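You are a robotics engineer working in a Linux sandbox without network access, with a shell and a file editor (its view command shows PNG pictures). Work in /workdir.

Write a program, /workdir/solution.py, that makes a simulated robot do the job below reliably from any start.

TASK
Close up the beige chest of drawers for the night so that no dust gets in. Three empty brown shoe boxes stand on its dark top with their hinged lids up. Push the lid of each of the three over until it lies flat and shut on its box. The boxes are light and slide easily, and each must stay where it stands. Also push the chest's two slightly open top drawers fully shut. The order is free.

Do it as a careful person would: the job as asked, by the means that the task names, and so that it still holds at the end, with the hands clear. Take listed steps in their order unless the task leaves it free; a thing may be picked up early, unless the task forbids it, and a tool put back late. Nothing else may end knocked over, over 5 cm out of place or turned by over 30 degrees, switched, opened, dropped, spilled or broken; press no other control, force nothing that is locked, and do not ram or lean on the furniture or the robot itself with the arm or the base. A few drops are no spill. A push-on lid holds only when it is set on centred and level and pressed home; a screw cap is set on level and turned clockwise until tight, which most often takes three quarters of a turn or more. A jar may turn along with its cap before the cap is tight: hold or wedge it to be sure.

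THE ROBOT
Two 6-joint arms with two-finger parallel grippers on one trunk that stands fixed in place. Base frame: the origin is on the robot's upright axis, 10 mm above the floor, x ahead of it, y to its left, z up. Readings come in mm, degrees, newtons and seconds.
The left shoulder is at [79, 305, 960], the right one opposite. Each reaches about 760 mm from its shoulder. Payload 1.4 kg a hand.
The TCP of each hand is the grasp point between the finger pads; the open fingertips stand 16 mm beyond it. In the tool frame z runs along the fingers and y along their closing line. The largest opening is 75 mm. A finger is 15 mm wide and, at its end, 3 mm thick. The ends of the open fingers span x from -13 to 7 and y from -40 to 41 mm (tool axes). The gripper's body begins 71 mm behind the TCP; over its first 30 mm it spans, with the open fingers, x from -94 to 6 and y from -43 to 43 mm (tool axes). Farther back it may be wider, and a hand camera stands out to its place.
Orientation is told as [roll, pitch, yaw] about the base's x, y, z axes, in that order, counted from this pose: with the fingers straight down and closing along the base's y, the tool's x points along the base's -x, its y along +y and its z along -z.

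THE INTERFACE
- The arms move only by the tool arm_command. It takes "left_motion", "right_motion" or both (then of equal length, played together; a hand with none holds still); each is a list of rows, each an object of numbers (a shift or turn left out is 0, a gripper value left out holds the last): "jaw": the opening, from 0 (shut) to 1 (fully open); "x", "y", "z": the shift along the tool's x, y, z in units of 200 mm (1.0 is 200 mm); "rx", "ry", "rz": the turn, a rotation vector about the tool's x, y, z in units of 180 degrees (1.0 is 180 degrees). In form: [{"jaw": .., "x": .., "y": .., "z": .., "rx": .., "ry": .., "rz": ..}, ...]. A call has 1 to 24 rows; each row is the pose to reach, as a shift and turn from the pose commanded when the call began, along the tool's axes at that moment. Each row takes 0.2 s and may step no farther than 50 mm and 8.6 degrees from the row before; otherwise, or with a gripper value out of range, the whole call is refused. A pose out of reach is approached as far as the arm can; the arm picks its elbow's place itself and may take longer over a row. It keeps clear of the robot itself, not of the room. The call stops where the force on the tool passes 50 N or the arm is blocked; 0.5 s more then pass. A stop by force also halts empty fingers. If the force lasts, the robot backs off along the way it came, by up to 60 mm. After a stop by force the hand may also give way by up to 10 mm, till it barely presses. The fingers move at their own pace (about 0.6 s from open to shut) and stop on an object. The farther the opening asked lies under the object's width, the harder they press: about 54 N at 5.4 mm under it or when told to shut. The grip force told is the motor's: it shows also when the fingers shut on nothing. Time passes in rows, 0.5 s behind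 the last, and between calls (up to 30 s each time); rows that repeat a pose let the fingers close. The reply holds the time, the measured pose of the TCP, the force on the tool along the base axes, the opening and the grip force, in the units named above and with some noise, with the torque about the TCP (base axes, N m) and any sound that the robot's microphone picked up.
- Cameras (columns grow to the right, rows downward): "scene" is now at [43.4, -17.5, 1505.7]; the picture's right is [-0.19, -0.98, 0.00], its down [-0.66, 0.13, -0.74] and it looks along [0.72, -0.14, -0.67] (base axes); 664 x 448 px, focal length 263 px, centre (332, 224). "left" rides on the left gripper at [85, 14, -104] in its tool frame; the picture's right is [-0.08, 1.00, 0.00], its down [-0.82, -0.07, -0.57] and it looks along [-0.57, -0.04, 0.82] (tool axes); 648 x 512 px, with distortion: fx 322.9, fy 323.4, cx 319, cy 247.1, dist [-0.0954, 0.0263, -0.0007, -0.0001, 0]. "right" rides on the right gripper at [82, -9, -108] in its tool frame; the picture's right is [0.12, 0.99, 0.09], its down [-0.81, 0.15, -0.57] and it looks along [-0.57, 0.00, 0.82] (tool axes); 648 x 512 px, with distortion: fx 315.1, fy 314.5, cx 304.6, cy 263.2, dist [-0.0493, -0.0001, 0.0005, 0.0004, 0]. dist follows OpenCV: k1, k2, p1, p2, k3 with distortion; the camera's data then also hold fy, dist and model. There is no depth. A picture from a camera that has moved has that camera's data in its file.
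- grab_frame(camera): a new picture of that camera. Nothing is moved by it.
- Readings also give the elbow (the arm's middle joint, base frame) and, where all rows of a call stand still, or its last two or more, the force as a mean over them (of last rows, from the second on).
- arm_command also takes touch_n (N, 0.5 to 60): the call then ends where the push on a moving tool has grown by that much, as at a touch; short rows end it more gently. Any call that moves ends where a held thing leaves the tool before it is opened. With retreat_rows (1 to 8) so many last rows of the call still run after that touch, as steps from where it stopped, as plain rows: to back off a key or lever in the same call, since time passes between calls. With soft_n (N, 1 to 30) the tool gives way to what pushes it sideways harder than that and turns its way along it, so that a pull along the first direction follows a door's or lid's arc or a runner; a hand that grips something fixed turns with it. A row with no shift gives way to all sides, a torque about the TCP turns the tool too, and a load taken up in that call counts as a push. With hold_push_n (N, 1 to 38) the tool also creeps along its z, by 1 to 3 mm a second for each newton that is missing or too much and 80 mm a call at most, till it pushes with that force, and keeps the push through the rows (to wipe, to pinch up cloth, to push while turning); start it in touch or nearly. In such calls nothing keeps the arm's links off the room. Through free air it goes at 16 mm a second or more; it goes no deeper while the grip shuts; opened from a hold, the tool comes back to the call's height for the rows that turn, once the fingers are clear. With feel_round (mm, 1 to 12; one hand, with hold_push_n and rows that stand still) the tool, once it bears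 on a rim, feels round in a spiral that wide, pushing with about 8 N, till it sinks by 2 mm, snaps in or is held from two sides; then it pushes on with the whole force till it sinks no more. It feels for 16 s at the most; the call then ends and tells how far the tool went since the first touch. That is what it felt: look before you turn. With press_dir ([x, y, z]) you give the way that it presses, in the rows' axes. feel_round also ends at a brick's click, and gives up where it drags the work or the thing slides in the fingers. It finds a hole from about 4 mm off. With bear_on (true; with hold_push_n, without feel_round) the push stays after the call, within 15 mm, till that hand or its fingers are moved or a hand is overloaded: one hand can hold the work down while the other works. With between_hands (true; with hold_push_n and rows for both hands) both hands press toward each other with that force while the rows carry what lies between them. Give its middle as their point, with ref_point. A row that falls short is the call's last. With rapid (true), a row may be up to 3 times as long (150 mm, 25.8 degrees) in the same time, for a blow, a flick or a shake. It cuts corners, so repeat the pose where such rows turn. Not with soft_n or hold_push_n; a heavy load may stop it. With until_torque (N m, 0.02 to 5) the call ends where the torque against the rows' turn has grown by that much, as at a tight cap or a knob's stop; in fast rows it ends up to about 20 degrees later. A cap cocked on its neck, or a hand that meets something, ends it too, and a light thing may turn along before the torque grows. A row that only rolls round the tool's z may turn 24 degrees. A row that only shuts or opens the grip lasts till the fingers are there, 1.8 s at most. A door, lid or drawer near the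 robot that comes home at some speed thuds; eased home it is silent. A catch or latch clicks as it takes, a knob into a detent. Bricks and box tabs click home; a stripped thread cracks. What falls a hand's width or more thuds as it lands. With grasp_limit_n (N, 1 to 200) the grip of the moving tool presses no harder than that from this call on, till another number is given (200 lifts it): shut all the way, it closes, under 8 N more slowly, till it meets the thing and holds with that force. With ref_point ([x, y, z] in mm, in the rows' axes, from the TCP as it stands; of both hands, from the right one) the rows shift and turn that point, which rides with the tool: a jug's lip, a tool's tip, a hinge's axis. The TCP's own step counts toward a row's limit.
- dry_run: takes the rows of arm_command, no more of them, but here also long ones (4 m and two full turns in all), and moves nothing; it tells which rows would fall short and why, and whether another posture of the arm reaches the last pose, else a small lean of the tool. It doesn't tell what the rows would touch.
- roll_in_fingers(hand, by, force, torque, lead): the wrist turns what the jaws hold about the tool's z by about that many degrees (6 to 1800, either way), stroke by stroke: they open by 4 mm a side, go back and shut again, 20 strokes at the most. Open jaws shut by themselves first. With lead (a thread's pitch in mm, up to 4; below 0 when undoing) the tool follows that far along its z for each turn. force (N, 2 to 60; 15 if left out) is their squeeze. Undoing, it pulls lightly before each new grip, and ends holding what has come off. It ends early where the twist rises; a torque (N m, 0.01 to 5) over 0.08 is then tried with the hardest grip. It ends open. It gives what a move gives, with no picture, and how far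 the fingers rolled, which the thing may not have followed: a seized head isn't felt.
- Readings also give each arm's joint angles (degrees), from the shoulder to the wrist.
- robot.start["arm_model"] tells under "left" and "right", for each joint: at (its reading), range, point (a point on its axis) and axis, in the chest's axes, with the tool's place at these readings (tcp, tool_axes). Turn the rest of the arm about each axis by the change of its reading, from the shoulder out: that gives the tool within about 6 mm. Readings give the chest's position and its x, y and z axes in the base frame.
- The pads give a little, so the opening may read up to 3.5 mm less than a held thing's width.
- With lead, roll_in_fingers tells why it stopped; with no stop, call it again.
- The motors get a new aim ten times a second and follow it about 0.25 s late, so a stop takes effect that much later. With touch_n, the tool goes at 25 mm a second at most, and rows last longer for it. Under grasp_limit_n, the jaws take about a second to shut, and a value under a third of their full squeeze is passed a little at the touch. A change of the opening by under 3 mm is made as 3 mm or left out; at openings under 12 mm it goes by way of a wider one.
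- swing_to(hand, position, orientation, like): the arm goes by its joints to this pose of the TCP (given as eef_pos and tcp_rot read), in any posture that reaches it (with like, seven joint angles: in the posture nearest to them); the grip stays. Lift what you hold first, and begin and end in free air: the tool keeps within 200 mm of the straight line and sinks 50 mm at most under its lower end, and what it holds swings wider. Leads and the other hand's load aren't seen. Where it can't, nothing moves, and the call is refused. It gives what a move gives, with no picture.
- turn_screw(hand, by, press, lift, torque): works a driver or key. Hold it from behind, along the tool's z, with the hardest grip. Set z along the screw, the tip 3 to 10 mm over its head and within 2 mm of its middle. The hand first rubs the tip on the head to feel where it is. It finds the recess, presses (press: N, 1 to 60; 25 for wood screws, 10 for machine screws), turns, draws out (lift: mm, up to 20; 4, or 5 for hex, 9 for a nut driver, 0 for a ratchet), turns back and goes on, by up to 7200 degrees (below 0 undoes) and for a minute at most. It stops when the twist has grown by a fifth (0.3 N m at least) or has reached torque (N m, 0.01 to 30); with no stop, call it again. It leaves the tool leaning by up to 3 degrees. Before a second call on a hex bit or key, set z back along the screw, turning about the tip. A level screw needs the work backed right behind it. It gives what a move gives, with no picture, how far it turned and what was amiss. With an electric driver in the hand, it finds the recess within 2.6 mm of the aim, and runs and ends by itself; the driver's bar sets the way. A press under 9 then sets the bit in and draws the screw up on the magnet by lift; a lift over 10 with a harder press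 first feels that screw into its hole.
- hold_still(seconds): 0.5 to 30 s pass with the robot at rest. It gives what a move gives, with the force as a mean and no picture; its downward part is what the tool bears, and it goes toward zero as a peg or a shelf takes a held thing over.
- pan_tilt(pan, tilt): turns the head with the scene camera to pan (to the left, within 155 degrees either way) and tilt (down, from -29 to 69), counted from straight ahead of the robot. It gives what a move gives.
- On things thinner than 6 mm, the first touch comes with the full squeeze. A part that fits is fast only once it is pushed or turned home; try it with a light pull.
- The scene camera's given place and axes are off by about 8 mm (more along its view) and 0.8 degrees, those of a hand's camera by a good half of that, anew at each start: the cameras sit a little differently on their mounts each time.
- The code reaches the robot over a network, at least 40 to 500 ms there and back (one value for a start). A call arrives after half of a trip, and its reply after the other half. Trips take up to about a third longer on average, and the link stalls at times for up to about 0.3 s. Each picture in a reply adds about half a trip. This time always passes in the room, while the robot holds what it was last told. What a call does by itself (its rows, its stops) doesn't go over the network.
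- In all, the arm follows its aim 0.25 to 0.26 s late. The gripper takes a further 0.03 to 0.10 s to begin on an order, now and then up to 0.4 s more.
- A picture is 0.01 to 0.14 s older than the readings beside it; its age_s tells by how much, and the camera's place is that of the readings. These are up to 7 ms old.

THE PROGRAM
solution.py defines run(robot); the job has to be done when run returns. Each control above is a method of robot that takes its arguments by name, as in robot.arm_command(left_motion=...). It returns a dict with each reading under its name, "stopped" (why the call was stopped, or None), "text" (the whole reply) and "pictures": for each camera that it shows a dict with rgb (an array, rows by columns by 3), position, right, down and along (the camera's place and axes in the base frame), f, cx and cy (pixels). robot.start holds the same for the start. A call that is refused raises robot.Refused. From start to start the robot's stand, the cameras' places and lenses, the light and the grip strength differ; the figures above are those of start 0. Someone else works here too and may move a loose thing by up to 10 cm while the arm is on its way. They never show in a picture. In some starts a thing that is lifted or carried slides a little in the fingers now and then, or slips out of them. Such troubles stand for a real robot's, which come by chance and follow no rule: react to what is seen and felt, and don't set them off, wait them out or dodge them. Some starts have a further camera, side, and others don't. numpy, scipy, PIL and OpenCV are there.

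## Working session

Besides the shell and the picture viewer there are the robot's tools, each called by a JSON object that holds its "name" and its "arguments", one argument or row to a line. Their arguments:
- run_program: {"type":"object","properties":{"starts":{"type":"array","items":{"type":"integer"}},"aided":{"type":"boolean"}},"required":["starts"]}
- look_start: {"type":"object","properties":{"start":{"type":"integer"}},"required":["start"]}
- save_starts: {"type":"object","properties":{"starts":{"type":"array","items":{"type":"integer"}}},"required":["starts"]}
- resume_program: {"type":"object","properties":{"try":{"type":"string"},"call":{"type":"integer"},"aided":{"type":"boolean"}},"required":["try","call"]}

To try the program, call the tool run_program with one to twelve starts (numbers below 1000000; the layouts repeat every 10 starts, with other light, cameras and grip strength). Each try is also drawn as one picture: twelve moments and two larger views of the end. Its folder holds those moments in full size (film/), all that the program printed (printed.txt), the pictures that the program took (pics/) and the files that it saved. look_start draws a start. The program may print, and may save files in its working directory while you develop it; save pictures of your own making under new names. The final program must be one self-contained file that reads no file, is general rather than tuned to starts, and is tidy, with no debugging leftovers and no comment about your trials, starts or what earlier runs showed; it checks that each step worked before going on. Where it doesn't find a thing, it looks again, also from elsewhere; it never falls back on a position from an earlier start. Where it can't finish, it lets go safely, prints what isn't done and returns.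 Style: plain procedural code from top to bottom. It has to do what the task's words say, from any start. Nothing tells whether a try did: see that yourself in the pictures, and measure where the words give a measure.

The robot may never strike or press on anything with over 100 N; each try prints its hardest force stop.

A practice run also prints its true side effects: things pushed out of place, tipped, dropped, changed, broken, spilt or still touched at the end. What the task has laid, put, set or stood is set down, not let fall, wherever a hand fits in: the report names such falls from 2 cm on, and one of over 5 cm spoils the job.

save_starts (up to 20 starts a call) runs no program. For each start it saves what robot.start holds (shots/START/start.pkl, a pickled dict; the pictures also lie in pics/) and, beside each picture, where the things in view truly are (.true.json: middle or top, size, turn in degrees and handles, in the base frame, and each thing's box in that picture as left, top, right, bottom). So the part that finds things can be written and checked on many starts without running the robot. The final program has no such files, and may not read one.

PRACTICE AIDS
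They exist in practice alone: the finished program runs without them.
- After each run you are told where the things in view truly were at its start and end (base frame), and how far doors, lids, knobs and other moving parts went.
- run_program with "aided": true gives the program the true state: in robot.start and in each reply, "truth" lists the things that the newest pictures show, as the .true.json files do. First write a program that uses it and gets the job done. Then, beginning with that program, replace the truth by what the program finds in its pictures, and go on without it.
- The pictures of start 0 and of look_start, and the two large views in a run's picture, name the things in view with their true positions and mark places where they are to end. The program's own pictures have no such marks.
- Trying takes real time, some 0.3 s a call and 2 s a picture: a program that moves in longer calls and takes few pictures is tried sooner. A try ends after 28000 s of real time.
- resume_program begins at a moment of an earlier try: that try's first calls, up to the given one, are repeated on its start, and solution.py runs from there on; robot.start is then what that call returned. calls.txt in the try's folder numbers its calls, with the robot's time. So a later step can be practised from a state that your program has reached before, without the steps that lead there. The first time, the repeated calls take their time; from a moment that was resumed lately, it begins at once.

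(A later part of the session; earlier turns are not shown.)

```bash
cd /workdir && sed -n 830,1211p solution.py
```

```text
    for arm in arms:
        cost = best_slant(scene, index, arm)[0]
        for slant, depth in itertools.product((20, 30, 10, 0), (-85, -65, -50)):
            viewpoint = fork_pose(scene["chest"], scene["boxes"][index], depth, slant)
            poor_view = abs(slant - 20) / 25 + (depth + 85) / 200
            plans.append((arm, viewpoint, cost + poses_cost(arm, [viewpoint], scene_solids(scene)) + poor_view))
    return [plan[:2] for plan in sorted(plans, key=lambda plan: plan[-1]) if np.isfinite(plan[-1])]


def press_stations(scene, index, depth):
    """The fingertip's way straight down on a low lid, a little beyond its middle line and `depth` from its near end."""
    chest, box = scene["chest"], scene["boxes"][index]
    hinge, axes, _, size = box_frames(chest, box)
    others = [solid for other in without_box(scene, index)["boxes"] for solid in box_solids(chest, other)]
    across, start = 0.6 * BOX_WIDTH * size, box[ANGLE]
    return [{"tip": hinge + axes @ [depth, across, across * np.tan(np.radians(angle)) + TIP_RADIUS + above],
             "avoid": scene_solids(scene, boxes=False), "near": others + box_solids(chest, with_angle(box, angle))}
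            for angle, above in ((start, 55), (start, 1), (start / 2, 1), (0, 1))]


def drawer_stations(scene, index, aside):
    """The fingertip's way to push a drawer shut, above its handle and so far aside from its middle."""
    chest, out = scene["chest"], scene["drawers"][index]
    origin, axes = chest_frame(chest)
    spot = origin + axes @ [0, drawer_middle(index) + aside, -80] * chest[SCALE]
    body, *avoid = scene_solids(scene, without_drawer=index)
    return [{"tip": spot - axes[:, 0] * (ahead + TIP_RADIUS), "avoid": avoid, "push": axes[:, 0],
             "near": [body] + drawer_solids(chest, index, min(ahead, out))} for ahead in (out + 35, out, out / 2, 0)]


# ---------------------------------------------------------------- moving
#
# `rig` holds the "robot", its newest reply ("reading") and its two "arms".

def read_pose(reading, hand):
    axes = Rotation.from_euler("xyz", reading[hand + "_tcp_rot"], degrees=True).as_matrix() @ FINGERS_DOWN
    return np.array(reading[hand + "_eef_pos"], float), axes


def displaced(pose, error):
    """A hand's pose moved by error[:3] (mm) and turned about its wrist by error[3:] (degrees, base axes)."""
    axes = Rotation.from_rotvec(error[3:], degrees=True).as_matrix() @ pose[1]
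    return pose[0] + error[:3] + (axes - pose[1]) @ WRIST_TO_TCP, axes


def true_pose(arm):
    return displaced(arm["aim"], arm["error"])


def note_true_pose(arm, pose):
    arm["error"][3:] = Rotation.from_matrix(pose[1] @ arm["aim"][1].T).as_rotvec(degrees=True)
    arm["error"][:3] += pose[0] - true_pose(arm)[0]


def pose_line(a, b, step):
    """Poses from a (left out) to b, at most `step` mm and a few degrees apart."""
    twist = Rotation.from_matrix(a[1].T @ b[1]).as_rotvec()
    count = int(max(np.linalg.norm(b[0] - a[0]) / step, np.degrees(np.linalg.norm(twist)) / 7)) + 1
    return [(a[0] + (b[0] - a[0]) * t, a[1] @ Rotation.from_rotvec(twist * t).as_matrix())
            for t in np.arange(1, count + 1) / count]


def move(rig, arm, poses, step=40, gap=None):
    """Lead the hand through the poses, `step` mm a row, while its fingers go to `gap`. False if it ended early."""
    path = [arm["aim"]]
    for pose in poses:
        path += pose_line(path[-1], displaced(pose, -arm["error"]), step)
    if gap is not None:
        arm["gap"] = gap
    for first in range(1, len(path), 24):
        (place, axes), part = arm["aim"], path[first:first + 24]
        steps = [np.r_[(p - place) @ axes / 200, Rotation.from_matrix(axes.T @ r).as_rotvec() / np.pi] for p, r in part]
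        rows = [dict(zip(("x", "y", "z", "rx", "ry", "rz"), row.tolist()), jaw=arm["gap"] / 75) for row in steps]
        rig["reading"] = rig["robot"].arm_command(**{arm["name"] + "_motion": rows})
        if rig["reading"]["stopped"]:
            arm["aim"] = read_pose(rig["reading"], arm["name"])
            return False
        if fell_short := re.search(r"out of reach\D*(\d+)", rig["reading"]["text"]):
            arm["aim"] = part[:int(fell_short[1])][-1]
            return False
        arm["aim"] = part[-1]
    return True


def find_way(arm, goal, solids):
    """Poses that lead round the solids to the joint angles `goal`, or None."""
    way = plan_way(arm, inverse(arm, *true_pose(arm)), goal, solids)
    if way is None:
        return None
    tcp, axes, _ = forward(arm, np.vstack([joint_line(a, b, 5.0)[1:] for a, b in zip(way, way[1:])]))
    return list(zip(tcp, axes))


def travel(rig, arm, way, step=40):
    """Follow a way that ends in free air. False if the hand did not arrive; rows then count from where it is."""
    finished = move(rig, arm, way, step)
    reached = read_pose(rig["reading"], arm["name"])
    if np.linalg.norm(reached[0] - arm["aim"][0]) > 20:
        arm["aim"] = reached
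        return False
    return finished


def park(rig, solids):
    """Bring both arms to rest at the sides, with shut fingers. False if one did not get there."""
    robot = rig["robot"]
    for arm in rig["arms"]:
        rest = forward(arm, rest_joints(arm))[:2]
        if np.linalg.norm(true_pose(arm)[0] - rest[0]) < 20:
            continue
        ways = (find_way(arm, rest_joints(arm), solids) for _ in range(3))
        if not any(way and travel(rig, arm, way) for way in ways):
            return False
        move(rig, arm, [rest], gap=0)
        # Rows count from the robot's own last command: one absolute pose makes sure that "aim" is the same.
        place, axes = arm["aim"]
        angles = Rotation.from_matrix(axes @ FINGERS_DOWN).as_euler("xyz", degrees=True)
        try:
            rig["reading"] = robot.swing_to(hand=arm["name"], position=place.tolist(), orientation=angles.tolist())
        except robot.Refused:
            arm["aim"] = read_pose(rig["reading"], arm["name"])
    return True


# ---------------------------------------------------------------- looking

HEAD = np.array([-40.0, 0.0, 1530.0])

# Corners, in the tool frame, of what a hand's camera sees of the gripper's body and of one shut finger.
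BODY_CORNERS = np.array(list(itertools.product((-94, 6), (-45, 45), (-62, -110))))
FINGER_CORNERS = np.array([[10, -2, 16], [10, 5, 16], [-13, -2, 16], [9, 27, -45], [6, 27, -68], [-70, -2, -68]])


def take_view(rig, camera, covers=()):
    return make_view(rig["robot"].grab_frame(camera=camera)["pictures"][camera], covers)


def turn_head(rig, pan, tilt):
    if np.abs(np.subtract(rig["reading"]["head pan, tilt"], (pan, tilt))).max() > 2:
        rig["reading"] = rig["robot"].pan_tilt(pan=float(pan), tilt=float(tilt))


def look(rig, scene, find):
    """The scene measured anew, with its boxes found by `find`, trying several head poses. None if none shows it."""
    origin, axes = chest_frame(scene["chest"])
    x, y, z = origin + axes @ [60, 0, 40] - HEAD
    for aside, lower in ((0, 0), (-18, -5), (18, -5), (-9, 6), (9, 6)):
        turn_head(rig, 0.8 * np.degrees(np.arctan2(y, x)) + aside, np.degrees(np.arctan2(-z, np.hypot(x, y))) + lower)
        view, fresh = take_view(rig, "scene"), copy.deepcopy(scene)
        fit_chest(view, fresh)
        find_drawers(levelled(view, fresh["tilt"]), fresh)
        if fit_chest(view, fresh) > WELL_SEEN and find(levelled(view, fresh["tilt"]), fresh):
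            return fresh
    return None


def survey(rig):
    """Look round till the chest and its boxes are found. None if they are not."""
    for pan, tilt in (rig["reading"]["head pan, tilt"], (0, 45), (25, 45), (-25, 45), (45, 40), (-45, 40)):
        turn_head(rig, pan, tilt)
        scene = find_chest(take_view(rig, "scene"))
        scene = scene and look(rig, scene, find_boxes)
        if scene:
            return scene
    return None


def watch_box(rig, scene, index, arm, guesses):
    """A box as the head camera shows it past the working arm, or None if it is not clearly seen."""
    balls = forward(arm, inverse(arm, *true_pose(arm)))[2]
    links = [(middle, np.eye(3), np.full(3, radius)) for middle, radius in zip(balls, BALL_RADII)]
    view = levelled(take_view(rig, "scene"), scene["tilt"])
    box, share = fit_box(view, scene["chest"], guesses, hiding_solids(without_box(scene, index)) + links)
    return box if share > WELL_SEEN else None


def carried(frame, before, after):
    """Where a frame (place, axes) gets to when it rides on another that goes from `before` to `after`."""
    twist = after[1] @ before[1].T
    return after[0] + twist @ (frame[0] - before[0]), twist @ frame[1]


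def sight_hand(rig, scene, index, arm, spread):
    """Find by the hand's camera how the hand truly stands to a box, and note its error. False if that fails."""
    read, finger = read_pose(rig["reading"], arm["name"]), FINGER_CORNERS + [0, arm["gap"] / 2, 0]
    covers = [read[0] + part @ read[1].T for part in (BODY_CORNERS, finger, finger * [1, -1, 1])]
    view = take_view(rig, arm["name"], covers)
    camera = view["place"], view["axes"]
    view["place"], view["axes"] = carried(camera, read, true_pose(arm))
    view = locate_camera(view, scene, index, spread)
    if view is None:
        return False
    note_true_pose(arm, carried(read, camera, (view["place"], view["axes"])))
    return True


# ---------------------------------------------------------------- the steps

OPEN_GAP, WIDE_GAP, NARROW_GAP, LOOSE_GAP, FORK_GAP = 66.0, 37.0, 22.0, 16.0, 7.0
FORK_STAGES = (100, 80, 65, 51, 38)
MOST_SLIP = 35.0
DRAWER_SHUT, LID_SHUT, LID_LOW = 2.5, 2.0, 33.0
DRAWER_FORCES, LID_FORCES = (32, 38, 44), (7, 10, 13)
ATTEMPTS = 3


def set_out(rig, scene, plans):
    """Travel to the first of the plans (arm, pose, ...) that there is a way to, and return it. None on failure."""
    for plan in plans[:10]:
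        arm, pose = plan[:2]
        way = find_way(arm, inverse(arm, *pose), scene_solids(scene))
        if way:
            return plan if travel(rig, arm, way) else None
    return None


def push_home(rig, arm, pose, direction, force):
    """Press on from the pose with this force till the fingertip gets no farther."""
    reached = -np.inf
    for _ in range(8):
        place, axes = displaced(read_pose(rig["reading"], arm["name"]), arm["error"])
        advance = min((place + axes @ TIP - pose[0] - pose[1] @ TIP) @ direction, 45)
        if advance < reached + 1:
            return
        reached = advance
        if not move(rig, arm, [pressing(arm, (pose[0] + advance * direction, pose[1]), force * direction)], 7):
            return


def push(rig, scene, choices, direction, force):
    """Push something home with the shut fingertips, along the best of the choices (penalty, stations)."""
    plans = []
    for arm, (penalty, stations) in itertools.product(rig["arms"], choices):
        cost, poses = plan_stroke(arm, stations)
        unsighted = 0 if arm["error"].any() else 0.5
        if poses:
            plans.append((arm, poses[0], poses, cost + penalty + unsighted))
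    plan = set_out(rig, scene, sorted(plans, key=lambda plan: plan[-1]))
    if plan is None:
        return
    arm, _, poses, _ = plan
    if move(rig, arm, [pressing(arm, pose, force / 4 * direction) for pose in poses[1:]], 5):
        push_home(rig, arm, poses[-1], direction, force)
    travel(rig, arm, poses[::-1], 20)


def shut_drawer(rig, scene, index, attempt):
    choices = [(abs(aside) / 400, drawer_stations(scene, index, aside)) for aside in (0, -110, 110, -180, 180)]
    push(rig, scene, choices, chest_frame(scene["chest"])[1][:, 0], DRAWER_FORCES[attempt])


def press_lid(rig, scene, index, attempt):
    choices = [((BOX_LENGTH / 2 - depth) / 80, press_stations(scene, index, depth)) for depth in (135, 100, 65)]
    push(rig, scene, choices, -UP, LID_FORCES[attempt])


def sight_from(rig, scene, index, arm, pose, spread):
    """Come to rest at the pose with open fingers and sight the hand against a box. False if either fails."""
    return move(rig, arm, [pose] * 3, 12, OPEN_GAP) and sight_hand(rig, scene, index, arm, spread)


def enter_fork(rig, scene, index, arm, slant):
    """Bring the fingers on both sides of a lid. False, with the hand still clear, if the box is not seen in place."""
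    chest, box = scene["chest"], scene["boxes"][index]
    if not sight_from(rig, scene, index, arm, fork_pose(chest, box, FORK_CLEAR, slant), (5, 1)):
        return False
    seen = watch_box(rig, scene, index, arm, [box])
    if seen is not None and np.linalg.norm(seen[:2] - box[:2]) > 12:
        return False
    move(rig, arm, [fork_pose(chest, box, FORK_DEPTH / 2, slant)], 7, WIDE_GAP)
    move(rig, arm, [fork_pose(chest, box, FORK_DEPTH, slant)], 7, NARROW_GAP)
    return True


def roll_lid(rig, scene, index, arm, slant):
    """Push the lid between the fingers over in stages, and keep its box in the scene up to date.

    After each stage the lid shows where the fingers truly are, so the next one takes back any creep of the box
    along its length. A slip to the side is taken back by rolling the hand more or less far ahead.
    """
    chest, start, lead = scene["chest"], scene["boxes"][index], FORK_LEAD
    home, axes, _, _ = box_frames(chest, start)
    move(rig, arm, [fork_pose(chest, start, FORK_DEPTH, slant, ahead) for ahead in (0, 0, 0, 0, lead)], gap=FORK_GAP)
    for angle in [angle for angle in FORK_STAGES if angle < start[ANGLE] - 5]:
        pose = fork_pose(chest, with_angle(start, angle), FORK_DEPTH, slant, lead, radius=ROLL_RADIUS)
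        if not move(rig, arm, [pose], 7):
            return
        expected = with_angle(scene["boxes"][index], angle)
        guesses = [expected + np.r_[slip * axes[:2, 1], np.zeros(5)] for slip in (0, -12, 12)]
        seen = watch_box(rig, scene, index, arm, guesses)
        scene["boxes"][index] = expected if seen is None else seen
        if seen is None:
            continue
        (hinge, _, lid, _), (place, tool) = box_frames(chest, seen), true_pose(arm)
        middle = place + tool @ FORK_MIDDLE
        creep, slip, _ = (hinge - home) @ axes
        aside = (hinge - middle) @ lid[:, 2] - CARD / 2
        if max(abs(creep), abs(slip), abs(aside)) > MOST_SLIP:
            return
        steepness = np.sin(np.radians(angle))
        skew = (seen[YAW] - start[YAW]) * steepness / 2
        tool = Rotation.from_rotvec(skew * lid[:, 1], degrees=True).as_matrix() @ tool
        note_true_pose(arm, (middle + lid @ [np.clip(creep, -8, 8), 0, aside] - tool @ FORK_MIDDLE, tool))
        slip_angle = np.degrees(slip * steepness / ROLL_RADIUS)
        lead = np.clip(lead + np.median([0, seen[ANGLE] - angle, slip_angle]) / 2, 0, 2 * FORK_LEAD)


def lower_lid(rig, scene, index, arm, slant):
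    """Push the lid on with the upper finger alone, as far as the lower one has room."""
    chest, box = scene["chest"], scene["boxes"][index]
    move(rig, arm, [fork_pose(chest, box, FORK_DEPTH, slant, radius=ROLL_RADIUS + 4)] * 2, 7, LOOSE_GAP)
    box = scene["boxes"][index] = with_angle(box, FORK_END)
    move(rig, arm, [fork_pose(chest, box, FORK_DEPTH, slant, behind=(CARD - LOOSE_GAP) / 2, radius=ROLL_RADIUS)], 7)


def leave_fork(rig, scene, index, arm, slant, gap, rise):
    """Open the fingers to `gap`, `rise` off the lid from where they have got to, and draw them out.

    If the box is seen to have followed, they are drawn out farther by as much.
    """
    chest, box = scene["chest"], scene["boxes"][index]
    hinge, _, lid, _ = box_frames(chest, box)
    place, tool = displaced(read_pose(rig["reading"], arm["name"]), arm["error"])
    _, radius, behind = (place + tool @ FORK_MIDDLE - hinge) @ lid
    for depth in (FORK_DEPTH, FORK_CLEAR):
        move(rig, arm, [fork_pose(chest, box, depth, slant, behind=behind + rise, radius=radius)] * 2, 12, gap)
    along = np.r_[lid[:2, 0], np.zeros(5)]
    seen = watch_box(rig, scene, index, arm, [box - dragged * along for dragged in (0, 20, 40, 60)])
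    if seen is not None and (box - seen) @ along > 10:
        scene["boxes"][index] = seen
        move(rig, arm, [fork_pose(chest, seen, FORK_CLEAR, slant)], 12)
    arm["gap"] = WIDE_GAP


def tip_lid(rig, scene, index, attempt):
    """Take a raised lid's edge between the fingers, push it over till it is low and draw the fingers off."""
    plan = set_out(rig, scene, plan_fork(scene, index, rig["arms"])[3 * attempt:])
    if plan is None or not sight_from(rig, scene, index, *plan, (20, 3.5)):
        return
    arm = plan[0]
    cost, slant = best_slant(scene, index, arm)
    if np.isfinite(cost) and enter_fork(rig, scene, index, arm, slant):
        scene["tipped"], sighted = index, arm["error"].copy()
        roll_lid(rig, scene, index, arm, slant)
        if scene["boxes"][index][ANGLE] < FORK_STAGES[-1] + 10:
            lower_lid(rig, scene, index, arm, slant)
            leave_fork(rig, scene, index, arm, slant, OPEN_GAP, 18)
        else:
            leave_fork(rig, scene, index, arm, slant, WIDE_GAP, 2)
        arm["error"] = sighted


def steps_left(scene):
    """What is still open, as (name, action, index), in the order of work: drawers, raised lids, low lids."""
    drawers = [(f"top drawer {index + 1} from the left", shut_drawer, index)
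               for index, out in enumerate(scene["drawers"]) if out > DRAWER_SHUT]
    lids = [(f"the lid of box {index + 1} from the left", tip_lid if box[ANGLE] > LID_LOW else press_lid, index)
            for index, box in enumerate(scene["boxes"]) if box[ANGLE] > LID_SHUT]
    return sorted(drawers + lids, key=lambda step: step[1] is press_lid)


def run(robot):
    arms = [{"name": name, "side": side, "aim": read_pose(robot.start, name), "gap": 0.0, "error": np.zeros(6)}
            for name, side in (("left", 1), ("right", -1))]
    rig = {"robot": robot, "reading": robot.start, "arms": arms}
    scene = park(rig, []) and survey(rig)
    if not scene:
        print("Not done: the drawers and lids are untouched, as I could not get a clear view of them.")
        return
    tried = []
    while due := [step for step in steps_left(scene) if tried.count(step) < ATTEMPTS]:
        step = min(due, key=tried.count)
        _, action, index = step
        action(rig, scene, index, tried.count(step))
        tried.append(step)
        fresh = park(rig, scene_solids(scene)) and look(rig, scene, find_boxes_again)
        if not fresh:
            print("Stopped: I could not get a clear view to check the last step.")
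            break
        scene = fresh
    for name, _, _ in steps_left(scene):
        print(f"Not done: {name} was not seen to be shut.")
```

```bash
cd /workdir && python - <<'E'
import ast,re,collections
src=open('solution.py').read()
t=ast.parse(src)
loads=collections.Counter(n.id for n in ast.walk(t) if isinstance(n,ast.Name) and isinstance(n.ctx,ast.Load))
for n in t.body:
    names=[]
    if isinstance(n,(ast.FunctionDef,ast.ClassDef)): names=[n.name]
    elif isinstance(n,ast.Assign): names=[x.id for tt in n.targets for x in ast.walk(tt) if isinstance(x,ast.Name)]
    elif isinstance(n,(ast.Import,ast.ImportFrom)): names=[(a.asname or a.name) for a in n.names]
    for k in names:
        if not loads[k]: print('unused',k)
for f in ast.walk(t):
    if isinstance(f,ast.FunctionDef):
        st={x.id for x in ast.walk(f) if isinstance(x,ast.Name) and isinstance(x.ctx,ast.Store)}|{a.arg for a in f.args.args}
        ld={x.id for x in ast.walk(f) if isinstance(x,ast.Name) and isinstance(x.ctx,ast.Load)}
        for k in st-ld:
            if k!='_': print(f.name,'unused local',k)
E
```

```text
(no output)
```

```bash
cd /workdir && cp solution.py dev/final_v5.txt && md5sum solution.py
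```

```text
4ac32c615756823517c9b7f07358035b  solution.py
```

{"name": "run_program", "arguments": {
  "starts": [4000,4111,4222,4333,4444,4555,4666,4777,4888,4999]
}}

```text
start 4000: the program ran to its end; ended at 302 s after 143 calls; force stops 0; side effects: none; picture: runs/035_start4000/film.png
truly, at the start (base frame, mm): size thirty-five praia box lid middle [575.0, 125.0, 1121.0], turned to 85.2 degrees (shut 0.0, open 165.0); size thirty-seven praia box lid middle [541.0, -208.0, 1137.0], turned to 93.0 degrees (shut 0.0, open 165.0); size thirty-six praia box lid middle [549.0, -139.0, 1122.0], turned to 90.1 degrees (shut 0.0, open 165.0); insole chest second column first drawer middle [534.0, -277.0, 754.0], slid to 55.2 (shut 0.0, open 387.0); insole chest first column first drawer middle [588.0, 169.0, 754.0], slid to 55.2 (shut 0.0, open 387.0); lid middle [549.0, -543.0, 1025.0], turned -8.0 degrees; shoe box middle [596.0, 203.0, 961.0], turned 165.0 degrees; soda crystals tub middle [549.0, -543.0, 968.0], turned -8.0 degrees; shoe box middle [530.0, -302.0, 968.0], turned -7.0 degrees; insole middle [501.0, -385.0, 704.0], turned 176.0 degrees; insole middle [581.0, 281.0, 704.0], turned 174.0 degrees; insole middle [568.0, 171.0, 704.0], turned 172.0 degrees; shoe box middle [560.0, -50.0, 961.0], turned 173.0 degrees
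truly, at the end (base frame, mm): size thirty-five praia box lid middle [608.0, 222.0, 1009.0], turned to -0.0 degrees (shut 0.0, open 165.0); size thirty-seven praia box lid middle [537.0, -320.0, 1023.0], turned to -0.0 degrees (shut 0.0, open 165.0); size thirty-six praia box lid middle [570.0, -27.0, 1009.0], turned to -0.0 degrees (shut 0.0, open 165.0); insole chest second column first drawer middle [589.0, -284.0, 754.0], slid to -0.0 (shut 0.0, open 387.0); insole chest first column first drawer middle [642.0, 163.0, 754.0], slid to -0.0 (shut 0.0, open 387.0)
truly, parts that move: size thirty-five praia box lid turns from 0 (shut) to 165 (open) degrees: 85.2 at the start, -0 to 85.2 on the way, -0 at the end; size thirty-seven praia box lid turns from 0 (shut) to 165 (open) degrees: 93 at the start, -0 to 93 on the way, -0 at the end; size thirty-six praia box lid turns from 0 (shut) to 165 (open) degrees: 90.1 at the start, -0 to 90.1 on the way, -0 at the end; insole chest second column first drawer slides from 0 (shut) to 387 (open) mm: 55.2 at the start, -0 to 55.2 on the way, -0 at the end; insole chest first column first drawer slides from 0 (shut) to 387 (open) mm: 55.2 at the start, -0 to 55.2 on the way, -0 at the end; insole chest first column second drawer slides from 0 (shut) to 387 (open) mm: 0 at the start, 0 to 0 on the way, 0 at the end; insole chest second column second drawer slides from 0 (shut) to 387 (open) mm: 0 at the start, 0 to 0 on the way, 0 at the end; small spray bottle trigger turns from 0 (shut) to 20 (open) degrees: -0 at the start, -0 to -0 on the way, -0 at the end

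start 4111: the program ran to its end; ended at 352 s after 147 calls; force stops 0; side effects: none; picture: runs/035_start4111/film.png
truly, at the start (base frame, mm): size thirty-five praia box lid middle [610.0, 347.0, 1176.0], turned to 97.0 degrees (shut 0.0, open 165.0); size thirty-seven praia box lid middle [581.0, 21.0, 1192.0], turned to 87.6 degrees (shut 0.0, open 165.0); size thirty-six praia box lid middle [569.0, 92.0, 1177.0], turned to 96.0 degrees (shut 0.0, open 165.0); insole chest second column first drawer middle [557.0, -43.0, 796.0], slid to 57.3 (shut 0.0, open 401.0); insole chest first column first drawer middle [612.0, 419.0, 796.0], slid to 57.3 (shut 0.0, open 401.0); shoe box middle [591.0, 195.0, 1010.0], turned 168.0 degrees; shoe box middle [620.0, 453.0, 1010.0], turned 174.0 degrees; soda crystals tub middle [583.0, -324.0, 1018.0], turned 29.0 degrees; lid middle [583.0, -324.0, 1077.0], turned 29.0 degrees; insole middle [578.0, 308.0, 743.0], turned 172.0 degrees; insole chest third column first drawer middle [558.0, -513.0, 796.0], slid to 0.0 (shut 0.0, open 401.0); insole middle [592.0, 422.0, 743.0], turned 172.0 degrees; insole middle [550.0, 73.0, 743.0], turned 174.0 degrees; shoe box middle [564.0, -65.0, 1017.0], turned -11.0 degrees
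truly, at the end (base frame, mm): size thirty-five praia box lid middle [623.0, 458.0, 1060.0], turned to -0.0 degrees (shut 0.0, open 165.0); size thirty-seven praia box lid middle [561.0, -83.0, 1075.0], turned to -0.0 degrees (shut 0.0, open 165.0); size thirty-six praia box lid middle [603.0, 214.0, 1060.0], turned to -0.0 degrees (shut 0.0, open 165.0); insole chest second column first drawer middle [614.0, -50.0, 796.0], slid to -0.0 (shut 0.0, open 401.0); insole chest first column first drawer middle [669.0, 413.0, 796.0], slid to -0.0 (shut 0.0, open 401.0); shoe last middle [-346.0, 482.0, 1022.0], turned -97.0 degrees; shoe last middle [-346.0, 484.0, 1112.0], turned 83.0 degrees; shoe last middle [-346.0, 482.0, 1201.0], turned -97.0 degrees
truly, parts that move: size thirty-five praia box lid turns from 0 (shut) to 165 (open) degrees: 97 at the start, -0 to 97 on the way, -0 at the end; size thirty-seven praia box lid turns from 0 (shut) to 165 (open) degrees: 87.6 at the start, -0 to 87.6 on the way, -0 at the end; size thirty-six praia box lid turns from 0 (shut) to 165 (open) degrees: 96 at the start, -0 to 96.2 on the way, -0 at the end; insole chest second column first drawer slides from 0 (shut) to 401 (open) mm: 57.3 at the start, -0 to 57.3 on the way, -0 at the end; insole chest first column first drawer slides from 0 (shut) to 401 (open) mm: 57.3 at the start, -0 to 57.3 on the way, -0 at the end; insole chest third column first drawer slides from 0 (shut) to 401 (open) mm: 0 at the start, 0 to 0 on the way, 0 at the end; insole chest first column second drawer slides from 0 (shut) to 401 (open) mm: 0 at the start, 0 to 0 on the way, 0 at the end; insole chest second column second drawer slides from 0 (shut) to 401 (open) mm: 0 at the start, 0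 to 0 on the way, 0 at the end

start 4222: the program ran to its end; ended at 302 s after 144 calls; force stops 0; side effects: none; picture: runs/035_start4222/film.png
truly, at the start (base frame, mm): size thirty-five praia box lid middle [520.0, 433.0, 1185.0], turned to 97.0 degrees (shut 0.0, open 165.0); size thirty-seven praia box lid middle [552.0, 96.0, 1201.0], turned to 93.0 degrees (shut 0.0, open 165.0); size thirty-six praia box lid middle [552.0, 184.0, 1185.0], turned to 85.3 degrees (shut 0.0, open 165.0); insole chest second column first drawer middle [537.0, 28.0, 803.0], slid to 57.5 (shut 0.0, open 403.0); insole chest first column first drawer middle [517.0, 495.0, 803.0], slid to 57.5 (shut 0.0, open 403.0); shoe box middle [514.0, 540.0, 1018.0], turned -177.0 degrees; water bottle middle [507.0, -216.0, 1068.0], turned -121.0 degrees; lid middle [507.0, -216.0, 1167.0], turned -121.0 degrees; insole middle [496.0, 494.0, 750.0], turned -179.0 degrees; insole middle [492.0, 609.0, 750.0], turned -176.0 degrees; insole chest third column first drawer middle [614.0, -437.0, 803.0], slid to 0.0 (shut 0.0, open 403.0)
truly, at the end (base frame, mm): size thirty-five praia box lid middle [524.0, 548.0, 1068.0], turned to -0.0 degrees (shut 0.0, open 165.0); size thirty-seven praia box lid middle [545.0, -22.0, 1083.0], turned to -0.0 degrees (shut 0.0, open 165.0); size thirty-six praia box lid middle [533.0, 281.0, 1068.0], turned to -0.0 degrees (shut 0.0, open 165.0); insole chest second column first drawer middle [594.0, 30.0, 803.0], slid to -0.0 (shut 0.0, open 403.0); insole chest first column first drawer middle [575.0, 498.0, 803.0], slid to -0.0 (shut 0.0, open 403.0); shoe box middle [525.0, 530.0, 1018.0], turned -177.0 degrees
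truly, parts that move: size thirty-five praia box lid turns from 0 (shut) to 165 (open) degrees: 97 at the start, -0 to 98.1 on the way, -0 at the end; size thirty-seven praia box lid turns from 0 (shut) to 165 (open) degrees: 93 at the start, -0 to 93 on the way, -0 at the end; size thirty-six praia box lid turns from 0 (shut) to 165 (open) degrees: 85.3 at the start, -0 to 86.2 on the way, -0 at the end; insole chest second column first drawer slides from 0 (shut) to 403 (open) mm: 57.5 at the start, -0 to 57.5 on the way, -0 at the end; insole chest first column first drawer slides from 0 (shut) to 403 (open) mm: 57.5 at the start, -0 to 57.5 on the way, -0 at the end; insole chest third column first drawer slides from 0 (shut) to 403 (open) mm: 0 at the start, 0 to 0 on the way, 0 at the end; insole chest first column second drawer slides from 0 (shut) to 403 (open) mm: 0 at the start, 0 to 0 on the way, 0 at the end; insole chest second column second drawer slides from 0 (shut) to 403 (open) mm: 0 at the start, 0 to 0 on the way, 0 at the end

start 4333: the program ran to its end; ended at 326 s after 150 calls; force stops 0; side effects: none; picture: runs/035_start4333/film.png
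truly, at the start (base frame, mm): size thirty-five praia box lid middle [538.0, 368.0, 1185.0], turned to 108.0 degrees (shut 0.0, open 165.0); size thirty-seven praia box lid middle [541.0, 65.0, 1205.0], turned to 93.0 degrees (shut 0.0, open 165.0); size thirty-six praia box lid middle [534.0, 136.0, 1190.0], turned to 89.9 degrees (shut 0.0, open 165.0); insole chest second column first drawer middle [520.0, -5.0, 804.0], slid to 58.0 (shut 0.0, open 406.0); insole chest first column first drawer middle [548.0, 466.0, 804.0], slid to 58.0 (shut 0.0, open 406.0); shoe box middle [544.0, 498.0, 1021.0], turned 177.0 degrees; insole chest third column first drawer middle [550.0, -479.0, 804.0], slid to 0.0 (shut 0.0, open 406.0)
truly, at the end (base frame, mm): size thirty-five praia box lid middle [550.0, 513.0, 1071.0], turned to -0.0 degrees (shut 0.0, open 165.0); size thirty-seven praia box lid middle [530.0, -55.0, 1087.0], turned to -0.0 degrees (shut 0.0, open 165.0); size thirty-six praia box lid middle [536.0, 247.0, 1071.0], turned to -0.0 degrees (shut 0.0, open 165.0); insole chest second column first drawer middle [578.0, -9.0, 804.0], slid to -0.0 (shut 0.0, open 406.0); insole chest first column first drawer middle [606.0, 462.0, 804.0], slid to -0.0 (shut 0.0, open 406.0)
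truly, parts that move: size thirty-five praia box lid turns from 0 (shut) to 165 (open) degrees: 108 at the start, -0 to 108 on the way, -0 at the end; size thirty-seven praia box lid turns from 0 (shut) to 165 (open) degrees: 93 at the start, -0 to 93 on the way, -0 at the end; size thirty-six praia box lid turns from 0 (shut) to 165 (open) degrees: 89.9 at the start, -0 to 89.9 on the way, -0 at the end; insole chest second column first drawer slides from 0 (shut) to 406 (open) mm: 58 at the start, -0 to 58 on the way, -0 at the end; insole chest first column first drawer slides from 0 (shut) to 406 (open) mm: 58 at the start, -0 to 58 on the way, -0 at the end; insole chest third column first drawer slides from 0 (shut) to 406 (open) mm: 0 at the start, 0 to 0 on the way, 0 at the end; insole chest first column second drawer slides from 0 (shut) to 406 (open) mm: 0 at the start, 0 to 0 on the way, 0 at the end; insole chest second column second drawer slides from 0 (shut) to 406 (open) mm: 0 at the start, 0 to 0 on the way, 0 at the end

start 4444: the program ran to its end; ended at 339 s after 145 calls; force stops 0; side effects: none; picture: runs/035_start4444/film.png
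truly, at the start (base frame, mm): size thirty-five praia box lid middle [649.0, 381.0, 1177.0], turned to 90.7 degrees (shut 0.0, open 165.0); size thirty-seven praia box lid middle [622.0, 41.0, 1193.0], turned to 93.0 degrees (shut 0.0, open 165.0); size thirty-six praia box lid middle [636.0, 121.0, 1177.0], turned to 89.3 degrees (shut 0.0, open 165.0); insole chest second column first drawer middle [604.0, -28.0, 794.0], slid to 57.6 (shut 0.0, open 403.0); insole chest first column first drawer middle [650.0, 438.0, 794.0], slid to 57.6 (shut 0.0, open 403.0); insole middle [572.0, -141.0, 741.0], turned 177.0 degrees; insole middle [618.0, 325.0, 741.0], turned 173.0 degrees; shoe box middle [632.0, 213.0, 1009.0], turned -178.0 degrees; insole chest third column first drawer middle [616.0, -500.0, 794.0], slid to 0.0 (shut 0.0, open 403.0); insole middle [629.0, 440.0, 741.0], turned 173.0 degrees; insole middle [595.0, 88.0, 741.0], turned 175.0 degrees; kitchen roll middle [637.0, -393.0, 1068.0], turned -72.0 degrees; shoe box middle [602.0, -56.0, 1017.0], turned -12.0 degrees; shoe box middle [655.0, 475.0, 1009.0], turned 176.0 degrees; insole middle [583.0, -26.0, 741.0], turned 175.0 degrees
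truly, at the end (base frame, mm): size thirty-five praia box lid middle [658.0, 475.0, 1059.0], turned to -0.0 degrees (shut 0.0, open 165.0); size thirty-seven praia box lid middle [596.0, -76.0, 1075.0], turned to -0.0 degrees (shut 0.0, open 165.0); size thirty-six praia box lid middle [637.0, 234.0, 1059.0], turned to -0.0 degrees (shut 0.0, open 165.0); insole chest second column first drawer middle [661.0, -34.0, 794.0], slid to -0.0 (shut 0.0, open 403.0); insole chest first column first drawer middle [707.0, 433.0, 794.0], slid to -0.0 (shut 0.0, open 403.0); shoe last middle [-315.0, 481.0, 1021.0], turned -96.0 degrees; shoe last middle [-315.0, 483.0, 1112.0], turned 84.0 degrees; shoe last middle [-315.0, 481.0, 1202.0], turned -96.0 degrees
truly, parts that move: size thirty-five praia box lid turns from 0 (shut) to 165 (open) degrees: 90.7 at the start, -0 to 91.6 on the way, -0 at the end; size thirty-seven praia box lid turns from 0 (shut) to 165 (open) degrees: 93 at the start, -0 to 93.1 on the way, -0 at the end; size thirty-six praia box lid turns from 0 (shut) to 165 (open) degrees: 89.3 at the start, -0 to 89.3 on the way, -0 at the end; insole chest second column first drawer slides from 0 (shut) to 403 (open) mm: 57.6 at the start, -0 to 57.6 on the way, -0 at the end; insole chest first column first drawer slides from 0 (shut) to 403 (open) mm: 57.6 at the start, -0 to 57.6 on the way, -0 at the end; insole chest third column first drawer slides from 0 (shut) to 403 (open) mm: 0 at the start, 0 to 0 on the way, 0 at the end; insole chest first column second drawer slides from 0 (shut) to 403 (open) mm: 0 at the start, 0 to 0 on the way, 0 at the end; insole chest second column second drawer slides from 0 (shut) to 403 (open) mm: 0 at the start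, 0 to 0 on the way, 0 at the end

start 4555: the program ran to its end; ended at 350 s after 143 calls; force stops 0; side effects: none; picture: runs/035_start4555/film.png
truly, at the start (base frame, mm): size thirty-five praia box lid middle [577.0, 367.0, 1151.0], turned to 97.0 degrees (shut 0.0, open 165.0); size thirty-seven praia box lid middle [556.0, 67.0, 1165.0], turned to 100.4 degrees (shut 0.0, open 165.0); size thirty-six praia box lid middle [570.0, 135.0, 1151.0], turned to 85.6 degrees (shut 0.0, open 165.0); insole chest second column first drawer middle [557.0, -22.0, 778.0], slid to 56.1 (shut 0.0, open 392.0); insole chest first column first drawer middle [582.0, 433.0, 778.0], slid to 56.1 (shut 0.0, open 392.0); shoe box middle [582.0, 470.0, 988.0], turned 177.0 degrees; shoe box middle [576.0, 216.0, 988.0], turned 176.0 degrees; insole chest third column first drawer middle [587.0, -480.0, 778.0], slid to 0.0 (shut 0.0, open 392.0); lid middle [655.0, -334.0, 1053.0], turned 71.0 degrees; insole middle [562.0, 434.0, 727.0], turned 175.0 degrees; soda crystals tub middle [655.0, -334.0, 996.0], turned 71.0 degrees
truly, at the end (base frame, mm): size thirty-five praia box lid middle [586.0, 491.0, 1036.0], turned to -0.0 degrees (shut 0.0, open 165.0); size thirty-seven praia box lid middle [564.0, -59.0, 1051.0], turned to -0.0 degrees (shut 0.0, open 165.0); size thirty-six praia box lid middle [586.0, 228.0, 1036.0], turned to -0.0 degrees (shut 0.0, open 165.0); insole chest second column first drawer middle [613.0, -25.0, 778.0], slid to -0.0 (shut 0.0, open 392.0); insole chest first column first drawer middle [638.0, 430.0, 778.0], slid to -0.0 (shut 0.0, open 392.0); shoe last middle [-358.0, 435.0, 1000.0], turned -93.0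 degrees; shoe last middle [-357.0, 437.0, 1087.0], turned 87.0 degrees; shoe last middle [-358.0, 435.0, 1175.0], turned -93.0 degrees
truly, parts that move: size thirty-five praia box lid turns from 0 (shut) to 165 (open) degrees: 97 at the start, -0 to 97.1 on the way, -0 at the end; size thirty-seven praia box lid turns from 0 (shut) to 165 (open) degrees: 100.4 at the start, -0 to 100.4 on the way, -0 at the end; size thirty-six praia box lid turns from 0 (shut) to 165 (open) degrees: 85.6 at the start, -0 to 85.6 on the way, -0 at the end; insole chest second column first drawer slides from 0 (shut) to 392 (open) mm: 56.1 at the start, -0 to 56.1 on the way, -0 at the end; insole chest first column first drawer slides from 0 (shut) to 392 (open) mm: 56.1 at the start, -0 to 56.1 on the way, -0 at the end; insole chest third column first drawer slides from 0 (shut) to 392 (open) mm: 0 at the start, 0 to 0 on the way, 0 at the end; insole chest first column second drawer slides from 0 (shut) to 392 (open) mm: 0 at the start, 0 to 0 on the way, 0 at the end; insole chest second column second drawer slides from 0 (shut) to 392 (open) mm: 0 at the start, 0 to 0 on the way, 0 at the end

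start 4666: the program ran to its end; ended at 224 s after 119 calls; force stops 0; side effects: open box tipped; open box was pushed out of place; open box is still touched; picture: runs/035_start4666/film.png
truly, at the start (base frame, mm): size thirty-five praia box lid middle [548.0, 464.0, 1143.0], turned to 87.1 degrees (shut 0.0, open 165.0); size thirty-seven praia box lid middle [552.0, 93.0, 1156.0], turned to 79.9 degrees (shut 0.0, open 165.0); size thirty-six praia box lid middle [553.0, 193.0, 1143.0], turned to 85.5 degrees (shut 0.0, open 165.0); insole chest second column first drawer middle [559.0, 55.0, 775.0], slid to 55.4 (shut 0.0, open 388.0); insole chest first column first drawer middle [544.0, 506.0, 775.0], slid to 55.4 (shut 0.0, open 388.0); shoe box middle [542.0, 548.0, 982.0], turned -176.0 degrees; insole chest third column first drawer middle [629.0, -393.0, 775.0], slid to 0.0 (shut 0.0, open 388.0); insole middle [542.0, -56.0, 724.0], turned -175.0 degrees; shoe box middle [551.0, 274.0, 982.0], turned -178.0 degrees; shoe box middle [561.0, 23.0, 989.0], turned 8.0 degrees; insole middle [524.0, 505.0, 724.0], turned -179.0 degrees; insole middle [528.0, 394.0, 724.0], turned -179.0 degrees; insole middle [521.0, 616.0, 724.0], turned -177.0 degrees; insole middle [539.0, 55.0, 724.0], turned -177.0 degrees
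truly, at the end (base frame, mm): size thirty-five praia box lid middle [544.0, 565.0, 1059.0], turned to 15.4 degrees (shut 0.0, open 165.0); size thirty-seven praia box lid middle [286.0, -89.0, 981.0], turned to -0.0 degrees (shut 0.0, open 165.0); size thirty-six praia box lid middle [558.0, 288.0, 1063.0], turned to 17.2 degrees (shut 0.0, open 165.0); insole chest second column first drawer middle [614.0, 57.0, 775.0], slid to -0.0 (shut 0.0, open 388.0); insole chest first column first drawer middle [599.0, 507.0, 775.0], slid to -0.0 (shut 0.0, open 388.0)
truly, parts that move: size thirty-five praia box lid turns from 0 (shut) to 165 (open) degrees: 87.1 at the start, 15.4 to 87.1 on the way, 15.4 at the end; size thirty-seven praia box lid turns from 0 (shut) to 165 (open) degrees: 79.9 at the start, -0 to 79.9 on the way, -0 at the end; size thirty-six praia box lid turns from 0 (shut) to 165 (open) degrees: 85.5 at the start, 17.2 to 85.5 on the way, 17.2 at the end; insole chest second column first drawer slides from 0 (shut) to 388 (open) mm: 55.4 at the start, -0 to 55.4 on the way, -0 at the end; insole chest first column first drawer slides from 0 (shut) to 388 (open) mm: 55.4 at the start, -0 to 55.4 on the way, -0 at the end; insole chest third column first drawer slides from 0 (shut) to 388 (open) mm: 0 at the start, 0 to 0 on the way, 0 at the end; insole chest first column second drawer slides from 0 (shut) to 388 (open) mm: 0 at the start, 0 to 0 on the way, 0 at the end; insole chest third column second drawer slides from 0 (shut) to 388 (open) mm: 0 at the start, 0 to 0 on the way, 0 at the end
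Stopped: I could not get a clear view to check the last step.
Not done: the lid of box 1 from the left was not seen to be shut.
Not done: the lid of box 2 from the left was not seen to be shut.
Not done: the lid of box 3 from the left was not seen to be shut.

start 4777: the program ran to its end; ended at 360 s after 146 calls; force stops 0; side effects: open box was pushed out of place; picture: runs/035_start4777/film.png
truly, at the start (base frame, mm): size thirty-five praia box lid middle [594.0, -130.0, 1263.0], turned to 91.8 degrees (shut 0.0, open 165.0); size thirty-seven praia box lid middle [583.0, -514.0, 1277.0], turned to 80.1 degrees (shut 0.0, open 165.0); size thirty-six praia box lid middle [600.0, -424.0, 1263.0], turned to 91.1 degrees (shut 0.0, open 165.0); insole chest second column first drawer middle [579.0, -568.0, 854.0], slid to 61.5 (shut 0.0, open 431.0); insole chest first column first drawer middle [593.0, -68.0, 854.0], slid to 61.5 (shut 0.0, open 431.0); shoe box middle [576.0, -592.0, 1091.0], turned -5.0 degrees; shoe box middle [594.0, -323.0, 1083.0], turned -176.0 degrees; insole middle [560.0, -445.0, 797.0], turned 179.0 degrees; insole middle [557.0, -568.0, 797.0], turned 179.0 degrees; insole middle [574.0, 55.0, 797.0], turned 180.0 degrees; shoe box middle [601.0, -27.0, 1083.0], turned 176.0 degrees
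truly, at the end (base frame, mm): size thirty-five praia box lid middle [502.0, 9.0, 1137.0], turned to -0.0 degrees (shut 0.0, open 165.0); size thirty-seven praia box lid middle [580.0, -597.0, 1153.0], turned to -0.0 degrees (shut 0.0, open 165.0); size thirty-six praia box lid middle [598.0, -302.0, 1137.0], turned to -0.0 degrees (shut 0.0, open 165.0); insole chest second column first drawer middle [641.0, -570.0, 854.0], slid to 0.0 (shut 0.0, open 431.0); insole chest first column first drawer middle [654.0, -70.0, 854.0], slid to -0.0 (shut 0.0, open 431.0)
truly, parts that move: size thirty-five praia box lid turns from 0 (shut) to 165 (open) degrees: 91.8 at the start, -0 to 91.8 on the way, -0 at the end; size thirty-seven praia box lid turns from 0 (shut) to 165 (open) degrees: 80.1 at the start, -0 to 80.1 on the way, -0 at the end; size thirty-six praia box lid turns from 0 (shut) to 165 (open) degrees: 91.1 at the start, -0 to 91.1 on the way, -0 at the end; insole chest second column first drawer slides from 0 (shut) to 431 (open) mm: 61.5 at the start, -0 to 61.5 on the way, 0 at the end; insole chest first column first drawer slides from 0 (shut) to 431 (open) mm: 61.5 at the start, -0 to 61.5 on the way, -0 at the end; insole chest first column second drawer slides from 0 (shut) to 431 (open) mm: 0 at the start, 0 to 0 on the way, 0 at the end; insole chest second column second drawer slides from 0 (shut) to 431 (open) mm: 0 at the start, 0 to 0 on the way, 0 at the end

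start 4888: the program ran to its end; ended at 379 s after 169 calls; force stops 0; side effects: none; picture: runs/035_start4888/film.png
truly, at the start (base frame, mm): size thirty-five praia box lid middle [659.0, 182.0, 1172.0], turned to 86.0 degrees (shut 0.0, open 165.0); size thirty-seven praia box lid middle [648.0, -153.0, 1186.0], turned to 100.1 degrees (shut 0.0, open 165.0); size thirty-six praia box lid middle [646.0, -102.0, 1172.0], turned to 96.0 degrees (shut 0.0, open 165.0); insole chest second column first drawer middle [652.0, -240.0, 794.0], slid to 56.8 (shut 0.0, open 398.0); insole chest first column first drawer middle [659.0, 222.0, 794.0], slid to 56.8 (shut 0.0, open 398.0); insole middle [630.0, -353.0, 742.0], turned -178.0 degrees; insole middle [632.0, -240.0, 742.0], turned -180.0 degrees; shoe box middle [649.0, -265.0, 1014.0], turned 1.0 degrees; insole middle [641.0, 336.0, 742.0], turned -180.0 degrees; shoe box middle [662.0, 266.0, 1006.0], turned 178.0 degrees; insole middle [639.0, 223.0, 742.0], turned 178.0 degrees; insole middle [634.0, -126.0, 742.0], turned -180.0 degrees; insole middle [637.0, 109.0, 742.0], turned 178.0 degrees; water bottle middle [669.0, -498.0, 1056.0], turned -118.0 degrees
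truly, at the end (base frame, mm): size thirty-five praia box lid middle [665.0, 285.0, 1056.0], turned to -0.0 degrees (shut 0.0, open 165.0); size thirty-seven praia box lid middle [652.0, -277.0, 1071.0], turned to -0.0 degrees (shut 0.0, open 165.0); size thirty-six praia box lid middle [664.0, 0.0, 1056.0], turned to -0.0 degrees (shut 0.0, open 165.0); insole chest second column first drawer middle [709.0, -241.0, 794.0], slid to -0.0 (shut 0.0, open 398.0); insole chest first column first drawer middle [716.0, 222.0, 794.0], slid to -0.0 (shut 0.0, open 398.0)
truly, parts that move: size thirty-five praia box lid turns from 0 (shut) to 165 (open) degrees: 86 at the start, -0 to 86 on the way, -0 at the end; size thirty-seven praia box lid turns from 0 (shut) to 165 (open) degrees: 100.1 at the start, -0 to 100.1 on the way, -0 at the end; size thirty-six praia box lid turns from 0 (shut) to 165 (open) degrees: 96 at the start, -0 to 96.8 on the way, -0 at the end; insole chest second column first drawer slides from 0 (shut) to 398 (open) mm: 56.8 at the start, -0 to 56.8 on the way, -0 at the end; insole chest first column first drawer slides from 0 (shut) to 398 (open) mm: 56.8 at the start, -0 to 56.8 on the way, -0 at the end; insole chest first column second drawer slides from 0 (shut) to 398 (open) mm: 0 at the start, 0 to 0 on the way, 0 at the end; insole chest second column second drawer slides from 0 (shut) to 398 (open) mm: 0 at the start, 0 to 0 on the way, 0 at the end
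Not done: the lid of box 1 from the left was not seen to be shut.

start 4999: the program ran to its end; ended at 329 s after 145 calls; force stops 0; side effects: none; picture: runs/035_start4999/film.png
truly, at the start (base frame, mm): size thirty-five praia box lid middle [574.0, 206.0, 1171.0], turned to 89.9 degrees (shut 0.0, open 165.0); size thirty-seven praia box lid middle [572.0, -143.0, 1186.0], turned to 93.0 degrees (shut 0.0, open 165.0); size thirty-six praia box lid middle [584.0, -89.0, 1169.0], turned to 101.8 degrees (shut 0.0, open 165.0); insole chest second column first drawer middle [579.0, -206.0, 789.0], slid to 57.4 (shut 0.0, open 402.0); insole chest first column first drawer middle [575.0, 260.0, 789.0], slid to 57.4 (shut 0.0, open 402.0); insole middle [559.0, -322.0, 736.0], turned -177.0 degrees; shoe box middle [578.0, -241.0, 1011.0], turned 4.0 degrees; insole middle [558.0, -207.0, 736.0], turned -179.0 degrees; shoe box middle [573.0, 299.0, 1003.0], turned -180.0 degrees; insole middle [557.0, -92.0, 736.0], turned -178.0 degrees; insole middle [553.0, 375.0, 736.0], turned -178.0 degrees
truly, at the end (base frame, mm): size thirty-five praia box lid middle [578.0, 314.0, 1053.0], turned to -0.0 degrees (shut 0.0, open 165.0); size thirty-seven praia box lid middle [580.0, -256.0, 1068.0], turned to -0.0 degrees (shut 0.0, open 165.0); size thirty-six praia box lid middle [585.0, 29.0, 1053.0], turned to -0.0 degrees (shut 0.0, open 165.0); insole chest second column first drawer middle [636.0, -206.0, 789.0], slid to -0.0 (shut 0.0, open 402.0); insole chest first column first drawer middle [632.0, 261.0, 789.0], slid to -0.0 (shut 0.0, open 402.0)
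truly, parts that move: size thirty-five praia box lid turns from 0 (shut) to 165 (open) degrees: 89.9 at the start, -0 to 89.9 on the way, -0 at the end; size thirty-seven praia box lid turns from 0 (shut) to 165 (open) degrees: 93 at the start, -0 to 93 on the way, -0 at the end; size thirty-six praia box lid turns from 0 (shut) to 165 (open) degrees: 101.8 at the start, -0 to 102.7 on the way, -0 at the end; insole chest second column first drawer slides from 0 (shut) to 402 (open) mm: 57.4 at the start, -0 to 57.4 on the way, -0 at the end; insole chest first column first drawer slides from 0 (shut) to 402 (open) mm: 57.4 at the start, -0 to 57.4 on the way, -0 at the end; insole chest first column second drawer slides from 0 (shut) to 402 (open) mm: 0 at the start, 0 to 0 on the way, 0 at the end; insole chest second column second drawer slides from 0 (shut) to 402 (open) mm: 0 at the start, 0 to 0 on the way, 0 at the end
```

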